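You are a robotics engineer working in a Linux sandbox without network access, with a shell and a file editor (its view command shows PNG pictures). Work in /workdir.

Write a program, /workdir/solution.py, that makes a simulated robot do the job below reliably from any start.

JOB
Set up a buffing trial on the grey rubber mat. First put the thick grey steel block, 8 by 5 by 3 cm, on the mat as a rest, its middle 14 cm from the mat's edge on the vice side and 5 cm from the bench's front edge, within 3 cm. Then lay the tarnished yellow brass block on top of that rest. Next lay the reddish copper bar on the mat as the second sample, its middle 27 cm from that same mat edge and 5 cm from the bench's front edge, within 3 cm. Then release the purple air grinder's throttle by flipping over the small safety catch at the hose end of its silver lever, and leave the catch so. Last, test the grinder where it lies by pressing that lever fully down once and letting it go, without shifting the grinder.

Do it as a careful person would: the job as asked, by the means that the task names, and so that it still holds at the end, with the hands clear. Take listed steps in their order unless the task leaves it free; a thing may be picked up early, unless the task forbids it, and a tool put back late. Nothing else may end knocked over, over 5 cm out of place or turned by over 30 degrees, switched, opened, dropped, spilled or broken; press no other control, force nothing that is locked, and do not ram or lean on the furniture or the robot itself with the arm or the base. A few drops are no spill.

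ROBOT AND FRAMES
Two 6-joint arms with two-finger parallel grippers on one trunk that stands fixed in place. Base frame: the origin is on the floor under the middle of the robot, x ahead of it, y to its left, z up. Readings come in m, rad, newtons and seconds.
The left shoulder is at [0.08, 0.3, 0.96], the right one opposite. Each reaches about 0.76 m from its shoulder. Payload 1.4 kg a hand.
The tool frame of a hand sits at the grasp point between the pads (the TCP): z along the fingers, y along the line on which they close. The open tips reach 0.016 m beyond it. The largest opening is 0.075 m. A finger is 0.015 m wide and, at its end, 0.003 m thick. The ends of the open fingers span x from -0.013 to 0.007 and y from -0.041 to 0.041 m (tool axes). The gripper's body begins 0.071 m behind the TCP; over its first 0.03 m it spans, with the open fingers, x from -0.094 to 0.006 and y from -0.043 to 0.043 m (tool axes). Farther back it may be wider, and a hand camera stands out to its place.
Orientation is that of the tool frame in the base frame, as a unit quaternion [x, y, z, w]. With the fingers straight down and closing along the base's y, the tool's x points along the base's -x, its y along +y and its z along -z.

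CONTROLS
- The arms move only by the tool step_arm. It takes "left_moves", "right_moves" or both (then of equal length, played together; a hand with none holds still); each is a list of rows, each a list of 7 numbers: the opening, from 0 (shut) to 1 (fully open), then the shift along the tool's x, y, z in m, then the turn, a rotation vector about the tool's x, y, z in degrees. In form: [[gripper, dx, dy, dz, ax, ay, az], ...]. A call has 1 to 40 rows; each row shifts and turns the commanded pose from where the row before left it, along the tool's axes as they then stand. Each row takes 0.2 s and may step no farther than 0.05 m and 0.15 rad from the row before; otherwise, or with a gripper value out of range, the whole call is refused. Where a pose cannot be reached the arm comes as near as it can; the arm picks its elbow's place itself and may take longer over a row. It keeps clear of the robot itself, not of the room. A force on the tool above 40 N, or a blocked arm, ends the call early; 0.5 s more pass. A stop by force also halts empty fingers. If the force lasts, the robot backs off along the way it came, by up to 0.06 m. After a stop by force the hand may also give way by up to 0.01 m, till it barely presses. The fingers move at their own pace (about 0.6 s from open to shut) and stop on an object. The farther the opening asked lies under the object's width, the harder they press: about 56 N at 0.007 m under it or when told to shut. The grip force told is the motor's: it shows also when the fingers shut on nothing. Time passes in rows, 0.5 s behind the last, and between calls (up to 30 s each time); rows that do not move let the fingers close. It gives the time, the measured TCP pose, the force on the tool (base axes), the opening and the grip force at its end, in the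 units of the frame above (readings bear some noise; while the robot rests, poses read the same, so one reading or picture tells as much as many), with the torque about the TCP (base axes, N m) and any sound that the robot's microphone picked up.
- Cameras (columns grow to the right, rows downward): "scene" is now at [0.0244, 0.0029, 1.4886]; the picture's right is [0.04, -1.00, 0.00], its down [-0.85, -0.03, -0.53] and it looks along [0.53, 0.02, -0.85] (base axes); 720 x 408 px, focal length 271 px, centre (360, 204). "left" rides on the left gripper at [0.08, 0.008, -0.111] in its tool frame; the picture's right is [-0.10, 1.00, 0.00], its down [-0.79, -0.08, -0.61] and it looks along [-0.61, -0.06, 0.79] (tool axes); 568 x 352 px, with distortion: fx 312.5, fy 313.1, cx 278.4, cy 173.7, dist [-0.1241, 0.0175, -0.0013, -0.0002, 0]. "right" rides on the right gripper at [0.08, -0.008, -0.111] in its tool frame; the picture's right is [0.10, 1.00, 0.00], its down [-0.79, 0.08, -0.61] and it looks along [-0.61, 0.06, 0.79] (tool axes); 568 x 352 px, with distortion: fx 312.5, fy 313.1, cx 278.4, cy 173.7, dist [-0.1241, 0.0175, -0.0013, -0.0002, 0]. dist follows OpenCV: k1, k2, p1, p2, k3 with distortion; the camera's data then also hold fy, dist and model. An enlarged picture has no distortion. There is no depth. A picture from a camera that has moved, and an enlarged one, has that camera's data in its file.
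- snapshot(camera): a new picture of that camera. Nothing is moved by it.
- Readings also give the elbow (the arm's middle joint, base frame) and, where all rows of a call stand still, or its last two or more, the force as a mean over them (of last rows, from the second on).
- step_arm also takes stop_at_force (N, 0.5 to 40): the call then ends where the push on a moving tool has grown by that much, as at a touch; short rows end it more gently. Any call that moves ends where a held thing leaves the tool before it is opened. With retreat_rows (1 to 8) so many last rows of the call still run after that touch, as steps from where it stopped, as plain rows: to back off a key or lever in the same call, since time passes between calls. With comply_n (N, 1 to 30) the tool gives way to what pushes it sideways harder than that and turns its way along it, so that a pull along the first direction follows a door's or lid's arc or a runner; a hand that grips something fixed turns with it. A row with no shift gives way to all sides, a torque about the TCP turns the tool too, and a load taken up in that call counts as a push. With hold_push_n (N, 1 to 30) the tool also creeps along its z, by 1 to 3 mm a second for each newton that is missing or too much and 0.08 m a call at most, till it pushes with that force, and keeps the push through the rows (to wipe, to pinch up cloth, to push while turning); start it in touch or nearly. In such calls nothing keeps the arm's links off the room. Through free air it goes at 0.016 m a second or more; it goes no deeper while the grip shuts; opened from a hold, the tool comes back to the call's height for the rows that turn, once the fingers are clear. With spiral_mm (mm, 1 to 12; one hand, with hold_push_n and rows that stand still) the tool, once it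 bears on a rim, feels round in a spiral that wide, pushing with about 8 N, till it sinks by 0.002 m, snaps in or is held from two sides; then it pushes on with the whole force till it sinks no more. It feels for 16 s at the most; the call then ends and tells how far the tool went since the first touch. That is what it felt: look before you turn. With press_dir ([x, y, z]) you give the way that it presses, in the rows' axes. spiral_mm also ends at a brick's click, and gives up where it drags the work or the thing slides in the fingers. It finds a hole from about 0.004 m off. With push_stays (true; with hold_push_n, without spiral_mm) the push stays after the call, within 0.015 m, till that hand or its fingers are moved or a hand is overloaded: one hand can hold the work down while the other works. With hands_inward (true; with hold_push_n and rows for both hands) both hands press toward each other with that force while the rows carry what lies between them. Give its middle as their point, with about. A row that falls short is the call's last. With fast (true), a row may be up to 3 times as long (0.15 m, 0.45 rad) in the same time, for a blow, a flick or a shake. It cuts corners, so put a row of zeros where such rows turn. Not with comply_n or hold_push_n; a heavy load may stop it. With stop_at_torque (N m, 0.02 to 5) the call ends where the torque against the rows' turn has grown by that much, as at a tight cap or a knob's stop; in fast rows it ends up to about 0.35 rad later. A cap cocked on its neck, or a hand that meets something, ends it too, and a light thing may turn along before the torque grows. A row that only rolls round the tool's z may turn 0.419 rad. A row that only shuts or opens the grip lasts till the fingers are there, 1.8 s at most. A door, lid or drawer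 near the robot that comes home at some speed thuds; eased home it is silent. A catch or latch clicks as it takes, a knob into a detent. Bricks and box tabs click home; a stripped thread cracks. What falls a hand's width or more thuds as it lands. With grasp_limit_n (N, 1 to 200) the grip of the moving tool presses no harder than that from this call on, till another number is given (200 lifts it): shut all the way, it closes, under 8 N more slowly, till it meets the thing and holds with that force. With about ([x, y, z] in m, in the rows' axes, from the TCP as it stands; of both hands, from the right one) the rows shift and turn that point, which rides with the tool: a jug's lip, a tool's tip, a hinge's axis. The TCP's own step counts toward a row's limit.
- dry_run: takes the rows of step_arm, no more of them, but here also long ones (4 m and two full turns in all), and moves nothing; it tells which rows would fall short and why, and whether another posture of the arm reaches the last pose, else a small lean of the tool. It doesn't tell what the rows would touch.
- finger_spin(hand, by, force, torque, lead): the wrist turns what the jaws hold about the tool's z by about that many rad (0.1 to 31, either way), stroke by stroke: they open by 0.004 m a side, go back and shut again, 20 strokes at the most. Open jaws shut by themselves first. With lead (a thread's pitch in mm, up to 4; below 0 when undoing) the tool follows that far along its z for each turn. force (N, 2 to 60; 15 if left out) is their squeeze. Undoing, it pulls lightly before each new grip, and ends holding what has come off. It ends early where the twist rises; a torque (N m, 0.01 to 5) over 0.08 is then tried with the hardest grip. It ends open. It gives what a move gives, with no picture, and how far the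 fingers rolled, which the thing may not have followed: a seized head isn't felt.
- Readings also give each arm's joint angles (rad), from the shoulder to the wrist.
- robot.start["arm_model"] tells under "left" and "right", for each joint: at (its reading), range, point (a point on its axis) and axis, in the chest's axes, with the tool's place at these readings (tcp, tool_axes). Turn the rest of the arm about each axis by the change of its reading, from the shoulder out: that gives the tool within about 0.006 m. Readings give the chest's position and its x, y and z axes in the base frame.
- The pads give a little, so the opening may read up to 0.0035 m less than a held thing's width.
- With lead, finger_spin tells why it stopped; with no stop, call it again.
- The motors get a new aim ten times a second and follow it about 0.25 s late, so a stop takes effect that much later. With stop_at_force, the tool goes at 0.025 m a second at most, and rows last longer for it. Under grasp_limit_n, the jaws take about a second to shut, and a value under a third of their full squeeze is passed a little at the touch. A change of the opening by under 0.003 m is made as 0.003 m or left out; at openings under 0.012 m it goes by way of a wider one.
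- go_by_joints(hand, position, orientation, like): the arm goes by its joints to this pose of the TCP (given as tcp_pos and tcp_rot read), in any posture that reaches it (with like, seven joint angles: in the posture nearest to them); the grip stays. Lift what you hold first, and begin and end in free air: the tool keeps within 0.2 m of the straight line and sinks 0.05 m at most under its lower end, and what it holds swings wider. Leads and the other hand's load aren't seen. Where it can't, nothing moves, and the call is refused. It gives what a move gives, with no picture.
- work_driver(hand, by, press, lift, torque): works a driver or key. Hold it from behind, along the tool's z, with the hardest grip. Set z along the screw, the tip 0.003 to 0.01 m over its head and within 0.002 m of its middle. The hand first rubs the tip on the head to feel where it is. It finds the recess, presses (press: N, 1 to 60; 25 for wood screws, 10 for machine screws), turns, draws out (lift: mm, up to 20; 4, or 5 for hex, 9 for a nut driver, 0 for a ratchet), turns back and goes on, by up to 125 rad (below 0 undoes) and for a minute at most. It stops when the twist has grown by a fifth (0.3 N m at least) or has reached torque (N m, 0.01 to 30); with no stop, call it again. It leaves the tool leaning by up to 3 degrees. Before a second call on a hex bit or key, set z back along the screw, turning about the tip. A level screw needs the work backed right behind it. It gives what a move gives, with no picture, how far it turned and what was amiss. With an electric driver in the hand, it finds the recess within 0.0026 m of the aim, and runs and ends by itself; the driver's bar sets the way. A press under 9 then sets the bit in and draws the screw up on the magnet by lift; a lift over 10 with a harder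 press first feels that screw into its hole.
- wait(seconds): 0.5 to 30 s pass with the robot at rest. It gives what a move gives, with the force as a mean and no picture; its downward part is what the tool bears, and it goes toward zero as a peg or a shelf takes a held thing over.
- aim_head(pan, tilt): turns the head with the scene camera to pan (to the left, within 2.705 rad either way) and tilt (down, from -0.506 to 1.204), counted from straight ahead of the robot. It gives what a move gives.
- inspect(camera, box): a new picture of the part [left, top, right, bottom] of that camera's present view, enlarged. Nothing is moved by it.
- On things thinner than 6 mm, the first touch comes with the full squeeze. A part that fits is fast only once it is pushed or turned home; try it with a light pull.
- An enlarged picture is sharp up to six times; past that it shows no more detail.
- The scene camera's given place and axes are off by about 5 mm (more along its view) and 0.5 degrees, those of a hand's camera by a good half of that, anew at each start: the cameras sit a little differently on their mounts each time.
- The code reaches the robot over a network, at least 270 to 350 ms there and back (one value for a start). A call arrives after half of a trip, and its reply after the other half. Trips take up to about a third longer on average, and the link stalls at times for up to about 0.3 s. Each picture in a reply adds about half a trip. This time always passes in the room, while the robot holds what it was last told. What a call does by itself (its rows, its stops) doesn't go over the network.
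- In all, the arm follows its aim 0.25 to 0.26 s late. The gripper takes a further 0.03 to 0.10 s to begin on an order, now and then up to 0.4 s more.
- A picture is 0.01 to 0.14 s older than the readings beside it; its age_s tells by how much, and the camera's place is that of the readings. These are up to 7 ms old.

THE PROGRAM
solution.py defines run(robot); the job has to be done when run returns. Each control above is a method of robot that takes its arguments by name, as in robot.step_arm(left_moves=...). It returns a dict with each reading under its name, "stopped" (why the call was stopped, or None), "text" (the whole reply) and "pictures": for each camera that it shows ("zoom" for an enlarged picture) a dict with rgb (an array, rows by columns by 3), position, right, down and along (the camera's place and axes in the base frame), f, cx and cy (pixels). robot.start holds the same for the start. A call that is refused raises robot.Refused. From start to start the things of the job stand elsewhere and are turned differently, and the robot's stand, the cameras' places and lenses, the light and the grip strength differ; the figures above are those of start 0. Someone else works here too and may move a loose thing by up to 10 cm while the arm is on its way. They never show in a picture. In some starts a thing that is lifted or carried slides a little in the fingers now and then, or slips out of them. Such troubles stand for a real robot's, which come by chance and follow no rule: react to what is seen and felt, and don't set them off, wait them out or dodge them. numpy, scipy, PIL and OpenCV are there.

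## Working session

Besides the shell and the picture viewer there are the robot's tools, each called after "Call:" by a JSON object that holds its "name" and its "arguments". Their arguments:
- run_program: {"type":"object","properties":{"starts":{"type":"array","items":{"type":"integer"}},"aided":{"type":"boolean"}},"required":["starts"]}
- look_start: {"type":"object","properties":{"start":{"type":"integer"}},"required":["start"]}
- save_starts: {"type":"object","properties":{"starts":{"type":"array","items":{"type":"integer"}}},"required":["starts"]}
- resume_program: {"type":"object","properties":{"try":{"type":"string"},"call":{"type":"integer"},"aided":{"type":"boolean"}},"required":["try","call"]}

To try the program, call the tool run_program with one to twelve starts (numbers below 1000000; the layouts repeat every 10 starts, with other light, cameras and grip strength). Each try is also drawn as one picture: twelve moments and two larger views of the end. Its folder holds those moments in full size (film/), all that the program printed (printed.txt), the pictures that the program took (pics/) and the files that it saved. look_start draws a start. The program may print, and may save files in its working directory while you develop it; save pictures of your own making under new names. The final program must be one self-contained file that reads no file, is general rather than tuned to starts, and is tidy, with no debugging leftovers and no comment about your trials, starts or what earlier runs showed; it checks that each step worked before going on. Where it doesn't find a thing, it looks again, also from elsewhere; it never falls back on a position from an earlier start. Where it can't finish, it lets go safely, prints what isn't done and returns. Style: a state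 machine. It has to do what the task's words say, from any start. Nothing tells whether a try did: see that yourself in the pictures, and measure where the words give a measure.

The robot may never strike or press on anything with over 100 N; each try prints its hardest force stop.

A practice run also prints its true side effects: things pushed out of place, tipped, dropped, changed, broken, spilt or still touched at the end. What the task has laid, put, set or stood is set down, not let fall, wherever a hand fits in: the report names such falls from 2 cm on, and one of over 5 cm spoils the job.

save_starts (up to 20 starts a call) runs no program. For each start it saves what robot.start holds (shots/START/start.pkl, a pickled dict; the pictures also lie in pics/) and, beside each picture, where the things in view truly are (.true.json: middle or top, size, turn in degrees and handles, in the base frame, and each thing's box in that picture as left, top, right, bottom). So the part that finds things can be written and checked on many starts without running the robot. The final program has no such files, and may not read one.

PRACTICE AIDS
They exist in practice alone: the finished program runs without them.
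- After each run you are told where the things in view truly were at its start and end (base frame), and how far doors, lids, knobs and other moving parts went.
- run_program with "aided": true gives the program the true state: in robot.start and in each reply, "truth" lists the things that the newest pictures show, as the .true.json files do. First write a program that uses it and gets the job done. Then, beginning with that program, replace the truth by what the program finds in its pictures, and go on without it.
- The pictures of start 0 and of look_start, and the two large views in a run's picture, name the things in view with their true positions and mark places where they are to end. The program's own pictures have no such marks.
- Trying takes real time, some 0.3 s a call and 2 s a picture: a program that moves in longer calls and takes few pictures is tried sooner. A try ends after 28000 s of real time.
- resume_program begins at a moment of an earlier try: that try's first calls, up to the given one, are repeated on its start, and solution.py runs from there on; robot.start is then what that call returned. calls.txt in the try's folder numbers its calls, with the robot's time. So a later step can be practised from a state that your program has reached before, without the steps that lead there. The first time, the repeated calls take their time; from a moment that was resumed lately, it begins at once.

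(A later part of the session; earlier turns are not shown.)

```bash
cd /workdir; wc -l src/*.py; cat src/h_plan.py
```

```text
   120 src/a_head.py
   145 src/b_view.py
   368 src/c_find.py
   209 src/d_body.py
   198 src/e_arm.py
   256 src/f_bench.py
   136 src/g_sight.py
   352 src/h_plan.py
    72 src/i_tool.py
   345 src/j_job.py
  2201 total

# ---------------------------------------------------------------- planning

TILTS = np.radians([15, 22, 29, 35, 40, 45, 49, 53])
# Ways to meet a piece that is not square to the hand: (skew about the upright, sideways lean).
SLANTS = np.radians([(0, 0), (10, 0), (-10, 0), (20, 0), (-20, 0), (0, 6), (0, -6), (0, 12), (0, -12),
                     (12, 7), (12, -7), (-12, 7), (-12, -7), (22, 11), (22, -11), (-22, 11), (-22, -11)])
SLACKS = (0.0105, 0.006)  # between each open finger and the piece
TIP_GAP = 0.003
STANDOFF = 0.06
LIFT = 0.03
DRAG = 0.045
AWKWARD = 11  # the cost of a grip from which the piece is better drawn to an easier place first
MOST_SAG = 0.104  # an arm that hangs farther below its command counts as blocked
CHANCE = np.random.default_rng(0)


@dataclass
class Grip:
    """A way to hold a piece: heading in quarter turns from its length, and tilt. If the hand comes
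    skewed or leaning, the closing pads turn the piece square to them. The pads lie `ahead` of its middle."""
    arm: Arm
    quarter: int
    tilt: float
    skew: float = 0.0
    lean: float = 0.0
    slack: float = SLACKS[0]
    ahead: float = 0.0

    def square(self):
        return Grip(self.arm, self.quarter, self.tilt)

    def width(self, size):
        return size[1 - self.quarter % 2]

    def span(self, size):
        """The opening at which the fingers just pass the piece."""
        return self.width(size) / np.cos(self.skew) + 0.036 * np.tan(abs(self.skew)) + 0.6 * size[2] * abs(self.lean)

    def opening(self, size):
        return min(FULL_OPENING, self.span(size) + 2 * self.slack)

    def poses(self, bench, boxes):
        """Where the tool stands when it holds each of these boxes."""
        size, centres = boxes[0].size, np.array([box.pose.p for box in boxes])
        headings = np.array([box.pose.yaw for box in boxes]) + self.quarter * np.pi / 2
        R = aimed(headings + self.skew, self.tilt, self.lean)
        centres = centres + self.ahead * yawed(headings)[..., 0]
        half = self.opening(size) / 2
        floor = centres[:, 2] - size[2] / 2 + TIP_GAP
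        for side in (-1, 1):
            floor = np.maximum(floor, bench.level(centres + side * half * R[..., 1], 0.006) + TIP_GAP / 2)
        top = centres[:, 2] + size[2] / 2
        tips = np.maximum(floor + half * abs(np.sin(self.lean)), top - 0.03)
        p = np.column_stack([centres[:, :2], (tips + top) / 2])
        return p + R[..., 2] * ((tips - (R @ TIP)[:, 2] - p[:, 2]) / R[:, 2, 2])[:, None], R

    def pose(self, bench, box):
        return Pose(*(stack[0] for stack in self.poses(bench, [box])))

    def squared(self, box):
        return Box(Pose(box.pose.p, yawed(box.pose.yaw + self.skew)), box.size)

    def load(self, bench, box):
        """The piece in the tool frame once the pads have closed on it."""
        place = self.pose(bench, box).to_local(box.pose.p) * (1, 0, 1)
        return Box(Pose(place, aimed(self.quarter * np.pi / 2, self.tilt).T), box.size)


class Hook(Grip):
    """The fingers, a little apart, reach down behind a piece in order to draw it toward the hand."""

    def span(self, size):
        return 0.0

    def poses(self, bench, boxes):
        size, centres = boxes[0].size, np.array([box.pose.p for box in boxes])
        headings = np.array([box.pose.yaw for box in boxes]) + self.quarter * np.pi / 2
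        R = aimed(headings + self.skew, self.tilt)
        tips = centres + size[self.quarter % 2] / 2 * yawed(headings)[..., 0] + size[2] / 2 * UP
        tips += (0.007 + 0.015 * abs(self.skew)) * yawed(headings + self.skew)[..., 0]
        tips += R[..., 2] * min(size[2] - 2 * TIP_GAP, 0.015) / np.cos(self.tilt)
        return tips - R @ TIP, R


@dataclass
class Move:
    name: str
    grip: Grip
    source: Box
    target: Box
    dragged: bool = False


def varied(costs, amount):
    """The costs with some chance mixed in, so that a retry takes another way."""
    return costs + amount * CHANCE.random(np.shape(costs))


def standing_off(pose, distance=STANDOFF):
    return pose.moved(-distance * pose.R[:, 2])


def reach_costs(spare):
    return np.where(spare > 0.008, (np.maximum(0.04 - spare, 0) / 0.016) ** 2, np.inf)


def contact_costs(arm, bench, p, R, opening, without):
    """How awkward it is to bring the fingertips to each pose along the tool's axis; inf if unsafe."""
    spare = np.minimum.reduce([arm.solve(at, R)[0] for at in (p, p + LIFT * UP, p - STANDOFF * R[..., 2])])
    costs = reach_costs(spare)
    ok = np.isfinite(costs)
    if ok.any():
        p, R, balls = p[ok], R[ok], hand_balls(opening)
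        gap = clearance([bench.slab()] + bench.things(), p, R, balls[balls[:, 2] < -0.06])
        for back in (0.0, STANDOFF / 2, STANDOFF):
            at = p - back * R[..., 2]
            gap = np.minimum(gap, clearance(bench.things(without), at, R, balls, arm.solve(at, R)[1], 0.02))
        behind = clearance([bench.clutter()], p, R, balls)
        tight = (np.maximum(0.02 - gap, 0) / 0.006) ** 2 + (np.minimum(behind, 0) / 0.015) ** 2
        costs[ok] += np.where(gap < 0.002, np.inf, tight)
    return costs


def slant_cost(grip, size, least=0.0055):
    slack = (grip.opening(size) - grip.span(size)) / 2
    tight = (max(0.01 - slack, 0) / 0.0025) ** 2 if slack > least else np.inf
    return tight + ((grip.tilt - 0.55) / 0.5) ** 2 + (grip.skew / 0.19) ** 2 + (grip.lean / 0.1) ** 2


def grip_costs(bench, name, grip, boxes):
    """How awkward it is to hold the piece in this grip at each of the boxes; inf if unsafe."""
    size = boxes[0].size
    p, R = grip.poses(bench, boxes)
    sag = grip.arm.linkage.sag(*grip.arm.calibration.as_read(p + LIFT * UP, R), WEIGHTS[name])
    without = (name, "steel") if boxes[0].bottom > MAT_Z + 0.01 else (name,)
    return (contact_costs(grip.arm, bench, p, R, grip.opening(size), without)
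            + np.where(sag < MOST_SAG, (np.maximum(sag - 0.08, 0) / 0.01) ** 2, np.inf) + slant_cost(grip, size))


def best_pick(bench, name, grip):
    """The cost and the slant at which this grip takes up the piece best."""
    source, best = bench.pieces[name], (np.inf, grip)
    if grip.arm.solve(*grip.poses(bench, [source]))[0][0] < -0.07:
        return best
    for slack, (skew, lean) in itertools.product(SLACKS, SLANTS):
        slanted = Grip(grip.arm, grip.quarter, grip.tilt, skew, lean, slack)
        if slant_cost(slanted, source.size) >= best[0]:
            continue
        cost = grip_costs(bench, name, slanted, [source])[0]
        if lean and cost < best[0]:
            level = grip.pose(bench, slanted.squared(source))
            cost += reach_costs(grip.arm.solve(level.p + LIFT * UP, level.R)[0])
        if cost < best[0]:
            best = cost, slanted
    return best


def room_costs(bench, name, boxes):
    """How tight each box lies to the other things and to the bench's front edge."""
    things = bench.things((name, "steel") if boxes[0].bottom > MAT_Z + 0.01 else (name,))
    costs = []
    for box in boxes:
        gap, front = gap_between(box, things), bench.edge.to_local(box.corners())[:, 0].min()
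        tight = (max(0.025 - gap, 0) / 0.009) ** 2 + (max(0.02 - front, 0) / 0.008) ** 2
        costs.append(np.inf if gap < 0.004 else tight)
    return np.array(costs)


def lying(size, place, level, yaws):
    return [Box(flat_pose(*place[:2], level + size[2] / 2, yaw), size) for yaw in yaws]


def goal_boxes(bench, name):
    """The piece at its goal, turned every way, and what speaks against each."""
    size, yaws = bench.pieces[name].size, np.radians(np.arange(0, 360, 7.5))
    if name == "brass":
        steel = bench.pieces["steel"]
        boxes = lying(size, steel.pose.p, steel.top, steel.pose.yaw + yaws)
        return boxes, room_costs(bench, name, boxes) + 4 * np.sin(yaws) ** 2
    boxes = lying(size, bench.goal(name), MAT_Z, bench.edge.yaw + yaws)
    for box in boxes:
        overhang = 0.01 - bench.edge.to_local(box.corners())[:, 0].min()
        box.pose = box.pose.moved(max(overhang, 0) * bench.edge.R[:, 0])
    return boxes, room_costs(bench, name, boxes)


def spare_boxes(bench, name):
    """Free places where the piece can wait, clear of its goal and of the mat's side edge."""
    size, boxes = bench.pieces[name].size, []
    for x, y in itertools.product((0.05, 0.085), (0.14, 0.09, 0.045, -0.035, -0.06, -0.21, -0.3)):
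        place = bench.edge.to_world((x, y, 0))
        if np.linalg.norm((place - bench.goal(name))[:2]) > 0.065:
            boxes += lying(size, place, float(bench.level(place)), np.radians(np.arange(0, 360, 15)))
    boxes = [box for box in boxes if not np.ptp(bench.level(box.corners()))]
    costs = room_costs(bench, name, boxes)
    return [box for box, cost in zip(boxes, costs) if cost < 8], costs[costs < 8]


def nearby_boxes(bench, name):
    """Places to which the piece can slide, and how far each is from being free and in easy reach."""
    source, things = bench.pieces[name], bench.things((name,))
    least = min(gap_between(source, things), 0.012) - 0.001
    boxes = []
    for shift in DRAG * yawed(np.radians(np.arange(0, 360, 15)))[..., 0]:
        path = [Box(source.pose.moved(share * shift), source.size) for share in (0.2, 0.5, 1.0)]
        if all(gap_between(box, things) > least and abs(bench.level(box.corners()).max() - box.bottom) < 0.0045
               for box in path):
            boxes.append(path[-1])
    depths = np.array([bench.edge.to_local(box.pose.p)[0] for box in boxes])
    return boxes, (room_costs(bench, name, boxes) if boxes else 0) + ((depths - 0.08) / 0.035) ** 2


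def square_grips(arms, size):
    return [Grip(arm, quarter, tilt) for arm in arms for quarter in range(4) for tilt in TILTS
            if size[1 - quarter % 2] < FULL_OPENING]


def drag_grips(arms, size):
    """Ways to get hold of a piece for dragging it, each with what speaks against it."""
    for square, (skew, lean), end in itertools.product(square_grips(arms, size), SLANTS, (0, -1, 1)):
        grip = replace(square, skew=skew, lean=lean, slack=0.0045, ahead=end * (size[square.quarter % 2] / 2 - 0.011))
        yield slant_cost(grip, size, 0.004) + 2 * abs(end), grip
    for arm, quarter, tilt, skew in itertools.product(arms, range(4), TILTS, np.radians(np.arange(-36, 37, 12))):
        hook = Hook(arm, quarter, tilt, skew, slack=0.008)
        yield slant_cost(hook, size) + 2, hook


def plan_drag(bench, arms, name, retries, limit):
    """The best way to draw a piece along the bench, if one is less awkward than the limit.
    The fingers may brush the other pieces."""
    source, (targets, costs) = bench.pieces[name], nearby_boxes(bench, name)
    yielding = replace(bench, pieces={other: Box(box.pose, box.size - 0.007) for other, box in bench.pieces.items()})

    def awkward(grip, boxes):
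        return contact_costs(grip.arm, yielding, *grip.poses(bench, boxes), grip.opening(source.size), (name,))
    move = None
    for cost, grip in drag_grips(arms, source.size) if targets else ():
        table = varied(cost, 2 * retries) + costs - costs.min()
        if isinstance(grip, Hook):
            heading = yawed(source.pose.yaw + grip.quarter * np.pi / 2 + grip.skew / 2)[:, 0]
            table[[(source.pose.p - box.pose.p) @ heading < 0.85 * DRAG for box in targets]] = np.inf
        if table.min() < limit:
            table += awkward(grip, [source])
        if table.min() < limit:
            table += awkward(grip, targets) / 2
        if table.min() < limit:
            limit, move = table.min(), Move(name, grip, source, targets[table.argmin()], True)
    return move


def plan_move(bench, arms, takers, name, retries, aside=False):
    """The best way for one of the takers to bring a piece to its goal; or else to a spare place,
    from which one of the arms can bring it there; or a drag. None if there is no safe way."""
    source = bench.pieces[name]
    grips = square_grips(arms, source.size)
    picks, slanted = zip(*(best_pick(bench, name, grip) if grip.arm in takers else (np.inf, grip) for grip in grips))
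    picks = varied(np.array(picks), 2 * retries)[:, None]
    targets, costs = goal_boxes(bench, name)
    puts = np.array([grip_costs(bench, name, grip, targets) for grip in grips]) + costs
    total = picks + puts + (np.inf if aside else 0)
    if total.min() > 10:
        stops, costs = spare_boxes(bench, name)
        if stops:
            table = np.array([grip_costs(bench, name, grip, stops) for grip in grips])
            onward = 0 if aside else (table + puts.min(axis=1)[:, None]).min(axis=0)
            relay = picks + table + costs + onward
            if relay.min() + 4 < total.min():
                total, targets = relay, stops
    grip, target = np.unravel_index(total.argmin(), total.shape)
    if not np.isfinite(total.min()):
        return plan_drag(bench, takers, name, retries, np.inf)
    drag = picks[grip, 0] > AWKWARD + 4 * retries and plan_drag(bench, takers, name, retries, picks[grip, 0])
    return drag or Move(name, slanted[grip], source, targets[target])


def plan_touch(bench, arms, frames, grasps, opening, retries):
    """The arm, and the best of these poses of the hand in the frame of a part that moves through the frames."""
    p, R, costs = grasps
    total = np.array([sum(contact_costs(arm, bench, frame.to_world(p), frame.R @ R, opening, ("grinder",))
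                          for frame in frames) for arm in arms]) + costs
    if not np.isfinite(total.min()):
        raise Setback("no hand can reach the grinder safely")
    arm, best = np.unravel_index(varied(total, retries).argmin(), total.shape)
    return arms[arm], Pose(p[best], R[best])


def plan_lookout(arm, bench, focus, axes, retries):
    """A pose with room to spare from which the hand's camera sees the focus and what lies around it."""
    heading, tilt = np.arctan2(axes[1, 2], axes[0, 2]), np.arccos(-axes[2, 2])
    swings, tilts, backs = np.array(list(itertools.product(
        np.linspace(-1.2, 1.2, 13), np.linspace(0.25, 0.95, 8), (0.11, 0.135, 0.16)))).T
    R = aimed(heading + swings, tilts)
    p = focus - backs[:, None] * R[..., 2]
    spare, forearm = arm.solve(p, R)
    gap = clearance(bench.things() + [bench.slab()], p, R, hand_balls(FULL_OPENING), forearm, 0.06)
    awkward = 0.008 * np.abs(swings) + 0.02 * np.abs(tilts - min(tilt, 0.6)) + 0.05 * np.abs(backs - 0.125)
    best = np.argmax(np.minimum(gap, 0.032) - varied(awkward, 0.01 * retries) - 2 * np.maximum(0.025 - spare, 0))
    return Pose(p[best], R[best])


def plan_route(arm, bench, goal, load=None, without=()):
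    """Poses that lead clear of everything to the goal; a load stays low and over the bench."""
    start = arm.pose
    balls = hand_balls(arm.width if load else max(arm.width, arm.opening))
    if load:
        balls = np.vstack([balls, box_balls(load)])
    things = bench.things(without) + [bench.slab()]

    def gaps(p, R):
        spare, forearm = arm.solve(p, R)
        gap = clearance(things, p, R, balls, forearm, 0.02 if arm.matched else 0.06)
        gap = np.minimum(gap, clearance([bench.clutter()], p, R, balls) + 0.04)
        off = load is not None and bench.edge.to_local(p)[:, 0] < 0.025
        return np.where((spare < 0) | off, -1.0, np.minimum(gap, 0.002 + 2 * spare))

    first, last = (Rotation.from_matrix(pose.R).as_euler("ZXY") for pose in (start, goal))
    for angles, pose in ((first, start), (last, goal)):
        outward = np.arctan2(*(pose.p - arm.linkage.base)[1::-1])
        angles[0], angles[2] = outward + wrap(angles[0] - outward), wrap(np.pi - angles[2])
    lifts = (0, 0.012, 0.025, 0.04, 0.06, 0.085, 0.12) if load else (0, 0.02, 0.04, 0.065, 0.095, 0.13, 0.17, 0.21)
    backs = (-0.025, 0, 0.025) if load else (-0.05, 0, 0.05, 0.1)
    nodes = [start, goal]
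    distance = np.linalg.norm(goal.p - start.p)
    for share in np.linspace(0, 1, 3 + int(distance / 0.05)):
        twists = {0.0, 0.5, 1.0, share}
        for twist, lift, back in itertools.product(twists, lifts, backs):
            heading, lean, tilt = first + twist * (last - first)
            place = start.p + share * (goal.p - start.p) + lift * UP - back * bench.edge.R[:, 0]
            nodes.append(Pose(place, aimed(heading, tilt, lean)))
    p, R = np.array([node.p for node in nodes]), np.array([node.R for node in nodes])
    room = gaps(p, R)
    apart = np.linalg.norm(p[:, None] - p, axis=-1)
    swing = np.arccos(np.clip((np.einsum("aij,bij->ab", R, R) - 1) / 2, -1, 1))
    height = (p[:, 2] - p[:2, 2].min()) * (25 if load else 0)
    costs = apart * (1 + (height[:, None] + height) / 2) + 0.04 * swing + 0.002
    costs[apart + 0.04 * swing > 0.08] = np.inf

    def eased(places):
        """Near the two ends, no more room is asked for than these have."""
        return (room[:2] + 0.25 * np.linalg.norm(places[:, None] - p[:2], axis=-1)).min(axis=1)

    for wanted in (0.02, 0.013, 0.007, 0.002):
        def passable(a, b):
            places, axes = between(a, b)
            return (gaps(places, axes) >= np.minimum(wanted, eased(places) - 0.002)).all()
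        kept = np.r_[0, 1, 2 + np.flatnonzero(room[2:] >= np.minimum(wanted + 0.002, eased(p[2:])))]
        route = cheapest_route([nodes[k] for k in kept], costs[np.ix_(kept, kept)], passable)
        if route:
            return route
    raise Setback(f"no clear way was found for the {arm.side} hand")
```

```bash
cd /workdir; cat src/j_job.py; cat /tmp/t10.py
```

```text
# ---------------------------------------------------------------- the job

class Job:
    """The state machine: each state is a method that returns the next state, or None at the end."""

    ROUNDS = 30  # of looking, choosing and acting; five will do if all goes well
    SETBACKS = 5  # within one round
    SPOTS = (0.18, 0.03, -0.12, -0.27)  # along the bench, where a hand looks for what is missing

    def __init__(self, robot):
        self.head = Head(robot)
        self.arms = [Arm(robot, side) for side in ("left", "right")]
        self.arm = None  # the arm that is out over the bench
        self.spots = itertools.cycle(self.SPOTS)
        self.lookout = None
        self.bench = None
        self.move = None
        self.load = None  # the held piece, in the tool frame
        self.fallen = None  # a piece that slipped out is laid anew, wherever it has landed
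        self.grasp = None  # the hand's pose in the frame of the catch or the lever
        self.tested = False
        self.searches = []  # the states still to be tried if something is missing
        self.rounds = self.setbacks = 0
        self.step, self.retries = None, 0

    def run(self):
        state = self.begin
        while state:
            try:
                state = state()
            except Exception as trouble:  # whatever it is, the hand has to let go and get clear
                print(f"{state.__name__}: {trouble}")
                self.setbacks += 1
                self.retries += 1
                state = self.recover if self.setbacks <= self.SETBACKS else None
        undone = self.undone()
        print("Not done: " + ", ".join(undone) if undone else "All done.")

    def undone(self):
        """The steps that are still open, in their order."""
        bench = self.bench
        steps = {name: bench and bench.in_place(name) and name != self.fallen for name in SIZES}
        steps["catch"] = bench and bench.lean is not None and bench.lean > CATCH_FLIPPED - 0.17
        steps["lever"] = self.tested
        return [name for name, done in steps.items() if not done]

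    # -- states: looking and choosing

    def begin(self):
        for arm in self.arms:
            arm.withdraw()
            arm.set_opening(FULL_OPENING)
            calibrate_mount(arm)
        return self.survey

    def survey(self):
        self.bench = self.bench or self.head.find_bench()
        self.head.survey(self.bench)
        return self.choose

    def choose(self):
        undone, missing = self.undone(), self.bench.missing()
        self.rounds, self.setbacks, self.fallen = self.rounds + 1, 0, None
        if not undone or self.rounds > self.ROUNDS:
            return None
        if self.step != undone[0] or not missing:
            self.searches = [self.turn_head] + [self.scout] * len(self.SPOTS) + [self.turn_head]
        if self.step != undone[0]:
            self.step, self.retries = undone[0], 0
        if missing and self.searches:
            return self.searches.pop(0)
        if self.step in missing or "grinder" in missing:
            print("Not found: " + ", ".join(missing))
            return None
        if self.step not in SIZES:
            return self.pinch if self.step == "catch" else self.touch
        pieces = self.bench.pieces
        if self.step == "steel" and self.bench.stacked("brass"):
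            self.plan(self.arms, ["brass"])
        else:
            self.plan(self.arms, [name for name in undone
                                  if name in pieces and gap_between(pieces[name], [pieces[self.step]]) < 0.05])
        return self.reach

    def scout(self):
        """Looks for what is missing with a hand's camera, at another spot each time."""
        spot = self.bench.edge.to_world((0.06, next(self.spots), 0.05))
        self.arm = min(self.arms, key=lambda arm: np.linalg.norm(spot - arm.linkage.base))
        self.look_out(spot, aimed(np.arctan2(*(spot - self.arm.linkage.base)[1::-1]), 0.3))
        view = self.sight(spot)
        self.park()
        if "grinder" in self.bench.missing():
            self.head.find_grinder(self.bench, view)
        if self.bench.grinder:
            self.bench.note_missing(view, spot)
        return self.choose

    def turn_head(self):
        former = self.bench
        self.bench = self.head.find_bench()
        self.bench.pieces, self.bench.lean = former.pieces, former.lean
        return self.survey

    # -- states: moving a piece

    def reach(self):
        arm, name = self.arm, self.move.name
        self.look_out(self.move.source.pose.p, self.pick_pose().R)
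        self.sight_piece(name)
        self.plan([arm], [name])
        arm.set_opening(self.move.grip.opening(self.move.source.size))
        self.travel(standing_off(self.pick_pose()))
        self.sight_piece(name)
        return self.grip

    def grip(self):
        move, arm = self.move, self.arm
        arm.approach(self.pick_pose())
        if isinstance(move.grip, Hook):
            return self.drag
        self.load = move.grip.load(self.bench, self.bench.pieces[move.name])
        arm.set_opening(0.0)
        self.check_hold()
        return self.drag if move.dragged else self.lift

    def drag(self):
        arm, move = self.arm, self.move
        goal = arm.pose.moved(move.target.pose.p - move.source.pose.p)
        for gain in (1.0, 0.8):
            arm.close_in(goal, gain, 0.004)
        arm.relax([arm.reading])
        self.bench.pieces[move.name] = move.target
        self.retries += 1
        return self.let_go if self.load else self.clear

    def lift(self):
        move, arm = self.move, self.arm
        move.source, move.grip = move.grip.squared(self.bench.pieces[move.name]), move.grip.square()
        level = move.source.pose @ self.load.pose.inverse()
        arm.lift(level, LIFT, WEIGHTS[move.name])
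        arm.settle(level.moved(LIFT * UP), 0.006)
        self.check_hold()
        return self.carry

    def carry(self):
        move, arm = self.move, self.arm
        self.travel(standing_off(self.put_pose().moved(LIFT * UP), 0.04))
        self.check_hold()
        view = hand_view(arm)
        self.load = refind_load(arm, view, self.load)
        view.hide(arm.pose.to_world(self.load.corners()), 6)
        if match_hand(arm, view, self.bench, move.target.pose.p, (move.name,)) and move.target.bottom > MAT_Z + 0.01:
            shift = self.refind(view, "steel")
            move.target = Box(move.target.pose.moved(shift * (1, 1, 0)), move.target.size)
        return self.lay

    def lay(self):
        arm, contact = self.arm, self.put_pose()
        arm.sink(contact, (LIFT, 0.02))
        self.check_hold()
        arm.relax(arm.aims_toward(contact.moved(-0.002 * UP), 1.0, 0.004))
        if arm.pose.p[2] < contact.p[2] - 0.008:
            arm.lower()
        self.bench.pieces[self.move.name] = self.move.target
        return self.let_go

    def let_go(self):
        opening, self.load = self.move.grip.opening(self.load.size), None
        self.arm.set_opening(opening)
        return self.clear

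    # -- states: the grinder

    def pinch(self):
        grinder, lean = self.bench.grinder, max(self.bench.lean, CATCH_LOCKED + 0.07)
        frames = [catch_frame(grinder, angle) for angle in np.linspace(lean, CATCH_FLIPPED, 3)]
        opening = np.interp(lean, (0.1, 0.6), (0.02, 0.01))
        self.arm, self.grasp = plan_touch(self.bench, self.arms, frames, catch_grasps(), opening, self.retries)
        contact = frames[0] @ self.grasp
        self.come_over(contact, opening, 0.02 * frames[0].R[:, 2])
        self.arm.close_in(contact)
        self.steer_to(contact)
        self.arm.set_opening(0.0)
        if not 0.0005 < self.arm.width < 0.006:
            self.arm.set_opening(opening)
            raise Setback("the catch is not between the fingertips")
        self.bench.lean = lean
        return self.flip

    def flip(self):
        grinder, lean = self.bench.grinder, self.bench.lean
        try:
            lean = twist_catch(self.arm, grinder, catch_frame(grinder, lean) @ self.grasp, lean)
            self.bench.lean = CATCH_FLIPPED if self.arm.clicked else None
        finally:
            leave_catch(self.arm, grinder, lean)
        return self.clear

    def touch(self):
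        grinder = self.bench.grinder
        frames = level_frames(grinder, [0]) + [lever_frame(righted(grinder), LEVER_TRAVEL)]
        self.arm, self.grasp = plan_touch(self.bench, self.arms, frames, lever_grasps(), FULL_OPENING, self.retries)
        contact = frames[0] @ self.grasp
        self.come_over(contact, FULL_OPENING, 0.015 * UP)
        self.arm.close_in(contact, step=0.004)
        return self.press

    def press(self):
        arm = self.arm
        try:
            stroke_lever(arm, feel_lever(arm, self.bench.grinder, self.grasp), self.grasp)
        finally:
            self.tested = arm.clicked
            arm.relax(arm.aims_toward(arm.pose.moved(0.07 * UP), 1.0, 0.018))
        if not self.tested:
            raise Setback("the lever did not click")
        return self.clear

    # -- states: getting clear

    def clear(self):
        self.park()
        return self.survey

    def recover(self):
        """What is still held is taken back to where it lay, or failing that lowered where it is."""
        if not self.arm:
            return self.survey
        if self.load and self.holds():
            if self.arm.push.any() and self.move.target is not self.move.source:
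                self.move.target = self.move.source
                return self.carry
            self.arm.relax()
            self.arm.lower()
            return self.let_go
        self.arm.relax()
        if not self.load:
            return self.clear
        self.fallen = self.move.name
        return self.let_go

    # -- shared by the states

    def plan(self, takers, names):
        """Takes the first of these pieces that can be moved; out of its turn, it only goes aside."""
        for name in names:
            move = plan_move(self.bench, self.arms, takers, name, self.retries, name != self.step)
            if move:
                self.move, self.arm = move, move.grip.arm
                return
        raise Setback(f"no safe way was found to move the {names[0]}")

    def pick_pose(self):
        return self.move.grip.pose(self.bench, self.bench.pieces[self.move.name])

    def put_pose(self):
        move = self.move
        pose = move.grip.pose(self.bench, move.target)
        held = Box(pose @ self.load.pose, self.load.size)
        shift = move.target.pose.p - held.pose.p
        shift[2] = move.target.bottom - held.corners()[:, 2].min()
        return pose.moved(shift)

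    def travel(self, goal):
        without = (self.move.name,) if self.load else ()
        self.arm.follow(plan_route(self.arm, self.bench, goal, self.load, without), 0.018 if self.load else 0.03)

    def park(self):
        arm = self.arm
        back = standing_off(arm.pose, 0.05).moved(0.012 * UP)
        if arm.tip[2] < MAT_Z + 0.1 and arm.solve(back.p, back.R)[0] > 0.002:
            arm.follow([back], 0.012)
        try:
            self.travel(arm.parked())
        except Setback:
            self.travel(self.lookout)
            self.travel(arm.parked())
        if not arm.matched:
            arm.calibration = Calibration(arm.linkage)
        arm.matched, self.arm = False, None

    def look_out(self, focus, axes):
        self.lookout = plan_lookout(self.arm, self.bench, focus, axes, self.retries)
        self.arm.set_opening(FULL_OPENING)
        self.travel(self.lookout)

    def sight(self, focus, view=None):
        view = view or hand_view(self.arm)
        if not match_hand(self.arm, view, self.bench, focus):
            self.arm.matched = False
            raise Setback("the hand's picture does not match the bench")
        return view

    def refind(self, view, name):
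        """Takes a piece's place from the hand's picture; gives how far that is from the known one."""
        known = self.bench.pieces[name]
        found = refind_piece(view, self.bench, name, name == "steel" or self.retries > 1)
        if not found or np.linalg.norm(found.pose.p - known.pose.p) > 0.012:
            self.bench.pieces[name] = found or known
            raise Setback(f"the {name} is no longer where it was")
        self.bench.pieces[name] = found
        return found.pose.p - known.pose.p

    def sight_piece(self, name):
        self.refind(self.sight(self.bench.pieces[name].pose.p), name)

    def sight_grinder(self, focus):
        """Close up, the stack may hide the grinder; then the last sighting has to do."""
        view = hand_view(self.arm)
        if self.arm.matched and self.bench.grinder_support(view)[1] < 0.2:
            return
        if self.bench.grinder_support(self.sight(focus, view))[0] < 0.6:
            raise Setback("the grinder is no longer where it was")

    def come_over(self, contact, opening, rise):
        """Brings the fingertips to hover over a part of the grinder."""
        grinder, arm, hover = self.bench.grinder, self.arm, contact.moved(rise)
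        self.look_out(grinder.to_world((-0.03, 0.04, 0)), contact.R)
        self.sight_grinder(grinder.p)
        arm.set_opening(opening)
        self.travel(standing_off(hover, 0.015).moved(0.01 * UP))
        arm.close_in(hover)
        self.sight_grinder(contact.p)
        arm.settle(hover)

    def steer_to(self, goal):
        """Corrects the hand by sight until it is seen to be at the goal."""
        for _ in range(5):
            self.sight_grinder(goal.p)
            if np.linalg.norm(self.arm.pose.p - goal.p) < 0.002:
                return
            self.arm.close_in(goal, 0.8)

    def holds(self):
        return abs(self.arm.width + 0.001 - self.move.grip.width(self.load.size)) < 0.006

    def check_hold(self):
        if not self.holds():
            raise Setback(f"the {self.move.name} is not in the hand")


def run(robot):
    Job(robot).run()
def gap_of(b,m,box):
    g=m.grip; p,R=g.poses(b,[box]); balls=hand_balls(g.opening(box.size))
    f=lambda things: min(clearance(things,p-k*R[...,2],R,balls)[0] for k in (0,.015,.03))*1000
    return '%.0f/%.0f'%(f(grinder_boxes(b.grinder)),f(b.things((m.name,'grinder','steel') if box.bottom>0.9 else (m.name,'grinder'))))
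for k in sys.argv[1:]:
    far=k=='f'; k=0 if far else int(k)
    b,arms=world(k,False); out=[]
    for n in SIZES:
        if far and n=='brass': b.pieces[n]=Box(flat_pose(.68,.242,.89,np.radians(116)),b.pieces[n].size)
        for it in range(4):
            m=plan_move(b,arms,arms,n,0); g=m.grip
            out.append(f"{n[0]}{'D'*m.dragged}{'H'*isinstance(g,Hook)}:{g.arm.side[0]}q{g.quarter} t{np.degrees(g.tilt):.0f} s{np.degrees(g.skew):.0f} l{np.degrees(g.lean):.0f} c{grip_costs(b,n,g,[m.source])[0]:.0f}+{grip_costs(b,n,g.square(),[m.target])[0]:.0f} g{gap_of(b,m,m.source)} y{np.degrees(wrap(m.target.pose.yaw,np.pi)):.0f} {np.round((m.target.pose.p-m.source.pose.p)[:2]*1000) if m.dragged else ''}")
            b.pieces[n]=m.target
            if b.in_place(n): break
    print(k,*out,sep=' | ',flush=True)
```

```bash
cd /workdir; cat src/a_head.py | sed -n 1,120p; cat dev/draw.py
```

```text
"""Sets up a buffing trial: steel rest, brass block, copper bar, safety catch, throttle test.

The head camera finds the things on the bench. Before each contact, the hand's own camera is
matched to them, which tells how far the hand truly is from its readings.
"""
import itertools
import re
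from dataclasses import dataclass, field, replace

import cv2
import numpy as np
from scipy import ndimage
from scipy.optimize import least_squares
from scipy.sparse.csgraph import dijkstra
from scipy.spatial.transform import Rotation

BENCH_Z = 0.88
MAT_Z = BENCH_Z + 0.008
UP = np.array([0.0, 0.0, 1.0])
SIZES = {"steel": (0.08, 0.05, 0.03), "brass": (0.06, 0.03, 0.02), "copper": (0.09, 0.025, 0.016)}
WEIGHTS = {"steel": 9.24, "brass": 3.0, "copper": 3.14}  # N


# ---------------------------------------------------------------- geometry

def turn(vector):
    """Rotation matrix of a rotation vector (rad); a stack of vectors gives a stack."""
    return Rotation.from_rotvec(vector).as_matrix()


def turn_vector(matrix):
    return Rotation.from_matrix(matrix).as_rotvec()


def yawed(angle):
    return turn(np.multiply.outer(angle, UP))


def unit(vector):
    return vector / np.linalg.norm(vector, axis=-1, keepdims=True)


def wrap(angle, period=2 * np.pi):
    return (angle + period / 2) % period - period / 2


@dataclass
class Pose:
    """A place and its axes (the columns of R)."""
    p: np.ndarray
    R: np.ndarray

    def __matmul__(self, other):
        return Pose(self.p + self.R @ other.p, self.R @ other.R)

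    def inverse(self):
        return Pose(-self.R.T @ self.p, self.R.T)

    def to_world(self, points):
        return np.asarray(points) @ self.R.T + self.p

    def to_local(self, points):
        return (np.asarray(points) - self.p) @ self.R

    def moved(self, shift):
        return Pose(self.p + shift, self.R)

    def nudged(self, step, about):
        """Shifted by step[:3] and turned by step[3:] about a point, in the world's axes."""
        spin = cv2.Rodrigues(np.asarray(step[3:], float))[0]
        return Pose(about + spin @ (self.p - about) + step[:3], spin @ self.R)

    def step_to(self, other):
        """The nudge about its own place that makes this pose the other."""
        return np.r_[other.p - self.p, turn_vector(other.R @ self.R.T)]

    @property
    def yaw(self):
        return np.arctan2(self.R[1, 0], self.R[0, 0])


@dataclass
class Box:
    pose: Pose
    size: np.ndarray

    SIGNS = np.array(list(itertools.product((-1, 1), repeat=3)))

    @property
    def top(self):
        return self.pose.p[2] + self.size[2] / 2

    @property
    def bottom(self):
        return self.pose.p[2] - self.size[2] / 2

    def corners(self):
        return self.pose.to_world(self.SIGNS * self.size / 2)

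    def distance(self, points):
        over = np.abs(self.pose.to_local(points)) - self.size / 2
        return np.linalg.norm(np.maximum(over, 0), axis=-1) + np.minimum(over.max(axis=-1), 0)

    def edges(self, eye):
        """The edges seen from eye, and for each how far it can be trusted."""
        half = self.size / 2
        local_eye = self.pose.to_local(eye)
        found, weights = [], []
        for along in range(3):
            a, b = (along + 1) % 3, (along + 2) % 3
            for sa, sb in itertools.product((-1, 1), repeat=2):
                facing = int(sa * local_eye[a] > half[a]) + int(sb * local_eye[b] > half[b])
                if facing:
                    ends = np.zeros((2, 3))
                    ends[:, along] = -0.88 * half[along], 0.88 * half[along]
                    ends[:, a], ends[:, b] = sa * (half[a] - 0.0003), sb * (half[b] - 0.0003)
                    found.append(self.pose.to_world(ends))
                    weights.append(1.0 if facing == 1 else 0.35)
        return np.array(found), np.array(weights)

import pickle, json, time, sys
from PIL import Image
np.set_printoptions(precision=4, suppress=True, linewidth=200)
def draw(view, lines, pose=None, col=(0,255,0), im=None, k=2):
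    if im is None: im=cv2.resize(view.rgb,None,fx=k,fy=k,interpolation=cv2.INTER_CUBIC)
    for e in view.project(np.array(lines),pose):
        e=((e+0.5)*k-0.5)*16
        if np.abs(e).max()<1e6: cv2.line(im,tuple(e[0].astype(int)),tuple(e[1].astype(int)),col,1,cv2.LINE_AA,4)
    return im
def sheet(ims,cols,path='/tmp/a.png'):
    w=max(i.shape[1] for i in ims); h=max(i.shape[0] for i in ims)
    M=np.zeros((h*((len(ims)+cols-1)//cols),w*cols,3),np.uint8)
    for k,i in enumerate(ims): M[(k//cols)*h:(k//cols)*h+i.shape[0],(k%cols)*w:(k%cols)*w+i.shape[1]]=i
    Image.fromarray(M).save(path)
NAMES={'steel':'rough steel block','brass':'tarnished brass block','copper':'tarnished copper bar'}
def true_box(truth,name):
    t=[t for t in truth if t['name']==NAMES[name]]
    if not t: return None
    t=t[0]
    return Box(Pose(np.array(t['centre']),yawed(np.radians(t['yaw']))),np.array(t['size']))
import glob, os
def load_pic(path):
    d=json.load(open(path[:-4]+'.json')); d['rgb']=np.array(Image.open(path).convert('RGB')); return d
def layout(k):
    T={}
    for kk in (k%10,k%10+10):
        for c in ['scene','left','right']:
            for t in json.load(open(f'/workdir/shots/{kk}/pics/000_{c}.true.json'))['things']:
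                if 'centre' in t: T.setdefault(t['name'],t)
    return list(T.values())
def stand(k):
    m=[t for t in layout(k) if t['name']=='rubber bench mat'][0]['centre']
    return np.array([m[0]-0.631,m[1]+0.244,0])
class FakeCal:
    def correct(s,r,p): s.arm.error=r.step_to(p)
class FakeArm:
    pose=property(lambda s:s.reading.nudged(s.error,s.reading.p)); flexed=property(lambda s:s.reading)
    def __init__(s): s.calibration=FakeCal(); s.calibration.arm=s
def unflat(b):
    P=lambda q:None if q is None else Pose(*q)
    return Bench(P(b['mat']),P(b['edge']),P(b['vice']),[],b['grey'],None,P(b['grinder']),None,{n:Box(P(x[0]),x[1]) for n,x in b['pieces'].items()})
def matches(run):
    out=[]
    for tag,m in pickle.load(open(sorted(glob.glob(f'/workdir/runs/*{run}'))[-1]+'/log.pkl','rb')):
        if tag!='match': continue
        p,R=m['pose']; v=View(dict(rgb=m['rgb'],f=m['f'],cx=m['centre'][0]+.5,cy=m['centre'][1]+.5,position=p,right=R[:,0],down=R[:,1],along=R[:,2])); v.hidden=m['hidden'].astype(np.float32)
        a=FakeArm(); a.reading=Pose(*m['reading']); a.error=m['error']; a.matched=m['matched']; a.side=m['side']; a.mount=m['mount']; a.width=m['width']
        out.append((a,v,unflat(m['bench']),m['focus'],m['without']))
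    return out
class FakeRobot: pass
def world(k,done=True):
    rb=FakeRobot(); rb.start=pickle.load(open(f'/workdir/shots/{k}/start.pkl','rb')); o=stand(k)
    arms=[Arm(rb,s) for s in ('left','right')]
    P=lambda x,y,z,a: flat_pose(x+o[0],y+o[1],z,np.radians(a))
    b=Bench(P(.4047,.116,MAT_Z,-1),P(.4,.116,BENCH_Z,0),P(.4,.438,BENCH_Z,0),[Box(P(.7,.342,.97,45*k),np.array([2.08*CAN_RADIUS,.86*CAN_RADIUS,.18])) for k in range(4)],np.array([-0.05,-0.04]),None,P(.557,.026,AXIS_Z,78),CATCH_LOCKED,{n:true_box(layout(k),n) for n in SIZES})
    if done:
        for n in SIZES:
            for it in range(3):
                b.pieces[n]=plan_move(b,arms,arms,n,0).target
                if b.in_place(n): break
    return b,arms
def mk(r):
    v=View(dict(rgb=r['rgb'],f=r['f'],cx=r['centre'][0]+.5,cy=r['centre'][1]+.5,position=r['pose'][0],right=r['pose'][1][:,0],down=r['pose'][1][:,1],along=r['pose'][1][:,2]))
    if 'hidden' in r: v.hidden=r['hidden'].astype(np.float32)
    return v
def kept(run): return pickle.load(open(sorted(glob.glob(f'/workdir/runs/*{run}'))[-1]+'/log.pkl','rb'))
def roll_of(g): return round(np.degrees(np.arctan2(g.R[2,1],g.R[2,2])),1)
```

```bash
cd /workdir; cat src/i_tool.py; sed -n 1,130p src/f_bench.py
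```

```text
# ---------------------------------------------------------------- working the grinder

CATCH_HOLD = np.array([0.0, -0.002, 0.013])  # where the fingertips go, in the catch's frame
FINGER_BACK = np.array([-0.003, FULL_OPENING / 2 + 0.005, 0.001])  # on an open finger's outer face
TOUCH, FULL_PUSH = 2.0, 20.0  # N; too little to move the lever, and ample to bring it to its stop
MOST_GIVE = 0.315  # how far the command may lie below the hand for a moment


def catch_grasps():
    """Places, axes and costs of the poses in which a hand may pinch the catch from the side."""
    swings, tilts = np.array(list(itertools.product(np.linspace(-2.5, 2.5, 11), np.radians(np.arange(35, 72, 2))))).T
    R = aimed(0.14 * swings - np.pi / 2, tilts)
    return CATCH_HOLD - R @ TIP, R, swings ** 2 + ((tilts - 0.75) / 0.2) ** 2


def lever_grasps():
    """The same for the lever: the hand lies on its side, with the lower finger flat across it.
    Under a mere fingertip the grinder would roll away."""
    swings = np.linspace(-2.5, 2.5, 11)
    R = aimed(0.22 * swings - 1.7, np.radians(81)) @ yawed(-np.pi / 2)
    return -R @ FINGER_BACK, R, swings ** 2


def twist_catch(arm, grinder, start, lean):
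    """Turns the pinched catch about its hinge until it clicks; gives the lean reached.
    A pure twist, unlike a push, does not shove the grinder along the mat."""
    pivot = catch_frame(grinder, 0).p + arm.reading.p - start.p
    held, done = Pose(arm.reading.p, arm.aim.R), 0.0
    for goal in CATCH_FLIPPED - lean + np.radians([-10, -5, -2, 1, 4, 7]):
        if goal > done:
            angles = np.linspace(done, goal, 2 + int((goal - done) / 0.045))[1:]
            arm.play([held.nudged(np.r_[0, 0, 0, angle * grinder.R[:, 1]], pivot) for angle in angles])
            done = goal
            if arm.clicked and goal > CATCH_FLIPPED - lean - 0.15:
                break
    return lean + done


def leave_catch(arm, grinder, lean):
    """Draws the slightly opened fingers out along the catch; the lower one has little room."""
    arm.set_opening(0.008)
    out = catch_frame(grinder, lean).R[:, 2]
    arm.close_in(arm.pose.moved(0.02 * out), step=0.003)
    arm.close_in(arm.pose.moved(0.015 * UP))


def level_frames(grinder, shares):
    """Frames on the lever while it rolls these shares of the way to the top; they do not roll along."""
    return [Pose(lever_frame(righted(grinder, share), 0).p, lever_frame(righted(grinder), 0).R) for share in shares]


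def feel_lever(arm, grinder, grasp):
    """Lays the finger on the lever and rolls that to the top; gives the grinder's pose as felt."""
    poses = [frame @ grasp for frame in level_frames(grinder, np.r_[0, 0, 0, np.linspace(0, 1, 4)])]
    arm.bear_down(poses, TOUCH * np.minimum(np.arange(1, 8) / 3, 1))
    miss = arm.pose.p - poses[-1].p
    if np.abs(miss).max() > 0.008:
        raise Setback("the finger did not meet the lever")
    return righted(grinder).moved(miss)


def stroke_lever(arm, grinder, grasp):
    """Presses the lever and lets it up again in one call. The arm would count as blocked if it
    were left pressing, or if it gave way too far."""
    hand, tried = lever_frame(grinder, LEVER_TRAVEL) @ grasp, np.array([0, FULL_PUSH])
    peak = np.interp(MOST_GIVE, [arm.linkage.sag(hand.p, hand.R, force) for force in tried], tried)
    rising = np.linspace(TOUCH, peak, 16)
    forces = np.r_[rising[1:], rising[-2::-1], TOUCH / 2, 0, 0]
    angles = np.interp(forces, (0.2 * peak, 0.6 * peak), (0, LEVER_TRAVEL))
    arm.bear_down([lever_frame(grinder, angle) @ grasp for angle in angles], forces)


# ---------------------------------------------------------------- the bench and the head camera

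GOALS = {"steel": (0.05, -0.14), "copper": (0.05, -0.27)}


@dataclass
class Bench:
    """What has been seen, all in the head camera's reckoning."""
    mat: Pose
    edge: Pose
    vice: Pose
    can: list
    grey: np.ndarray
    overview: View
    grinder: Pose = None
    lean: float = None
    pieces: dict = field(default_factory=dict)

    def level(self, points, margin=0.0):
        """The height of what lies flat under these points: bench, mat or the vice's plate."""
        on_mat, on_plate = self.mat.to_local(points), self.vice.to_local(points)
        return np.select([(on_mat[..., 0] > -margin) & (on_mat[..., 1] < margin),
                          (on_plate[..., 0] < 0.185 + margin) & (np.abs(on_plate[..., 1]) < 0.104 + margin)],
                         [MAT_Z, BENCH_Z + 0.005], BENCH_Z)

    def support(self, name, box):
        """The height at which a piece rests here; with one end propped up, at its middle."""
        steel = self.pieces.get("steel")
        if name != "steel" and steel and (np.abs(steel.pose.to_local(box.pose.p)) < steel.size / 2)[:2].all():
            return steel.top
        middle = float(self.level(box.pose.p))
        return (middle + max(middle, self.level(box.corners(), -0.003).max())) / 2

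    def goal(self, name):
        if name == "brass":
            return self.pieces["steel"].pose.p
        return self.edge.to_world((*GOALS[name], 0))

    def miss(self, name):
        return np.linalg.norm((self.pieces[name].pose.p - self.goal(name))[:2])

    def in_place(self, name):
        if name not in self.pieces or (name == "brass" and "steel" not in self.pieces):
            return False
        level = self.pieces["steel"].top if name == "brass" else MAT_Z
        return abs(self.pieces[name].bottom - level) < 0.005 and self.miss(name) < (0.014 if name == "brass" else 0.02)

    def stacked(self, name):
        return name in self.pieces and self.pieces[name].bottom > MAT_Z + 0.01

    def missing(self):
        pieces = [name for name in SIZES if name not in self.pieces]
        return pieces if self.grinder and self.lean is not None else pieces + ["grinder"]

    def things(self, without=()):
        boxes = [box for name, box in self.pieces.items() if name not in without]
        if self.grinder and "grinder" not in without:
            boxes += grinder_boxes(self.grinder)
        return boxes + self.can + ([] if "vice" in without else vice_boxes(self.vice))

    def slab(self):
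        return span_box(self.edge, (0, 1), (-1.2, 1.2), (-0.2, MAT_Z - BENCH_Z))

    def clutter(self):
        """The back of the bench, where other work stands."""
        return span_box(self.edge, (0.24, 1), (-1.2, 1.2), (0, 0.3))

    def in_sight(self, points, eye, without):
        sights = np.linspace(points, eye, 60)[1:]
        return np.all([box.distance(sights).min(axis=0) > 0 for box in self.things(without)], axis=0)

    def grinder_support(self, view):
        """How firmly the picture shows the grinder at its known place, and which share of it is in view."""
        eye = self.grinder.to_local(view.pose.p)
        lines = np.concatenate([grinder_outline(eye)[0], lever_outline(eye)[0]])
        lines, weights = split(self.grinder.to_world(lines), np.ones(len(lines)), 0.015)
        clear = self.in_sight(lines.mean(axis=1), view.pose.p, ("grinder",))
        if not clear.any():
            return 0.0, 0.0
        firm, seen = edge_support(view, lines[clear], weights[clear])
        return firm, seen * clear.mean()

    def landmarks(self, eye, without=()):
        """The edges that a camera at eye should see, and their weights."""
        plate = tuple(part[:2] for part in vice_outline(None))
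        groups = [("mat", self.mat, mat_outline), ("vice", self.vice, lambda _: split(*plate))]
        if self.grinder:
            groups += [("grinder", self.grinder, outline) for outline in (grinder_outline, lever_outline)]
        for name, box in self.pieces.items():
            groups.append((name, box.pose, Box(flat_pose(0, 0, 0, 0), box.size).edges))
        all_lines, all_weights = [], []
        for name, pose, outline in groups:
            if name not in without:
                lines, weights = outline(pose.to_local(eye))
                lines = pose.to_world(lines)
                clear = self.in_sight(lines.mean(axis=1), eye, (name, *without))
                all_lines += list(lines[clear])
                all_weights += list(weights[clear])
        return np.array(all_lines).reshape(-1, 2, 3), np.array(all_weights)

    def grey_in(self, view):
        """The mat's grey in another camera, from how its colours differ from the head camera's."""
        points = level_grid(self.edge, np.arange(0.01, 0.24, 0.008), np.arange(-0.34, 0.2, 0.008))
        here, there = view.project(points), self.overview.project(points)
        both = view.shows(here) & self.overview.shows(there)
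        if both.sum() < 30:
            return self.grey
        cast = sample(view.tones, here[both]) - sample(self.overview.tones, there[both])
        return self.grey + np.clip(np.median(cast, axis=0)[1:], -0.12, 0.12)

    def settled(self, view, name, box):
        """The box slid along its line of sight until it rests on what is under it."""
        for _ in range(2):
            ray = box.pose.p - view.pose.p
            box = Box(box.pose.moved(ray * (self.support(name, box) - box.bottom) / ray[2]), box.size)
        return box

    def candidates(self, view, name, size, centre, radius, grey):
        """Places where the piece may lie in this picture, the likeliest first, with their fit."""
        poses = top_candidates(view, name, size, BENCH_Z + 0.004, centre, radius, grey, 7)
        if name != "steel" and "steel" in self.pieces:
            steel = self.pieces["steel"]
            poses += top_candidates(view, name, size, steel.top, steel.pose.p, 0.04, grey, 2)
        found = []
        for pose in poses:
            box, fit = fit_piece(view, name, self.settled(view, name, Box(pose, size)), grey)
            free = gap_between(box, self.things((name, "steel"))) > -0.009
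            if free and 0.008 < self.edge.to_local(box.pose.p)[0] < 0.36:
                found.append((box, fit))
```

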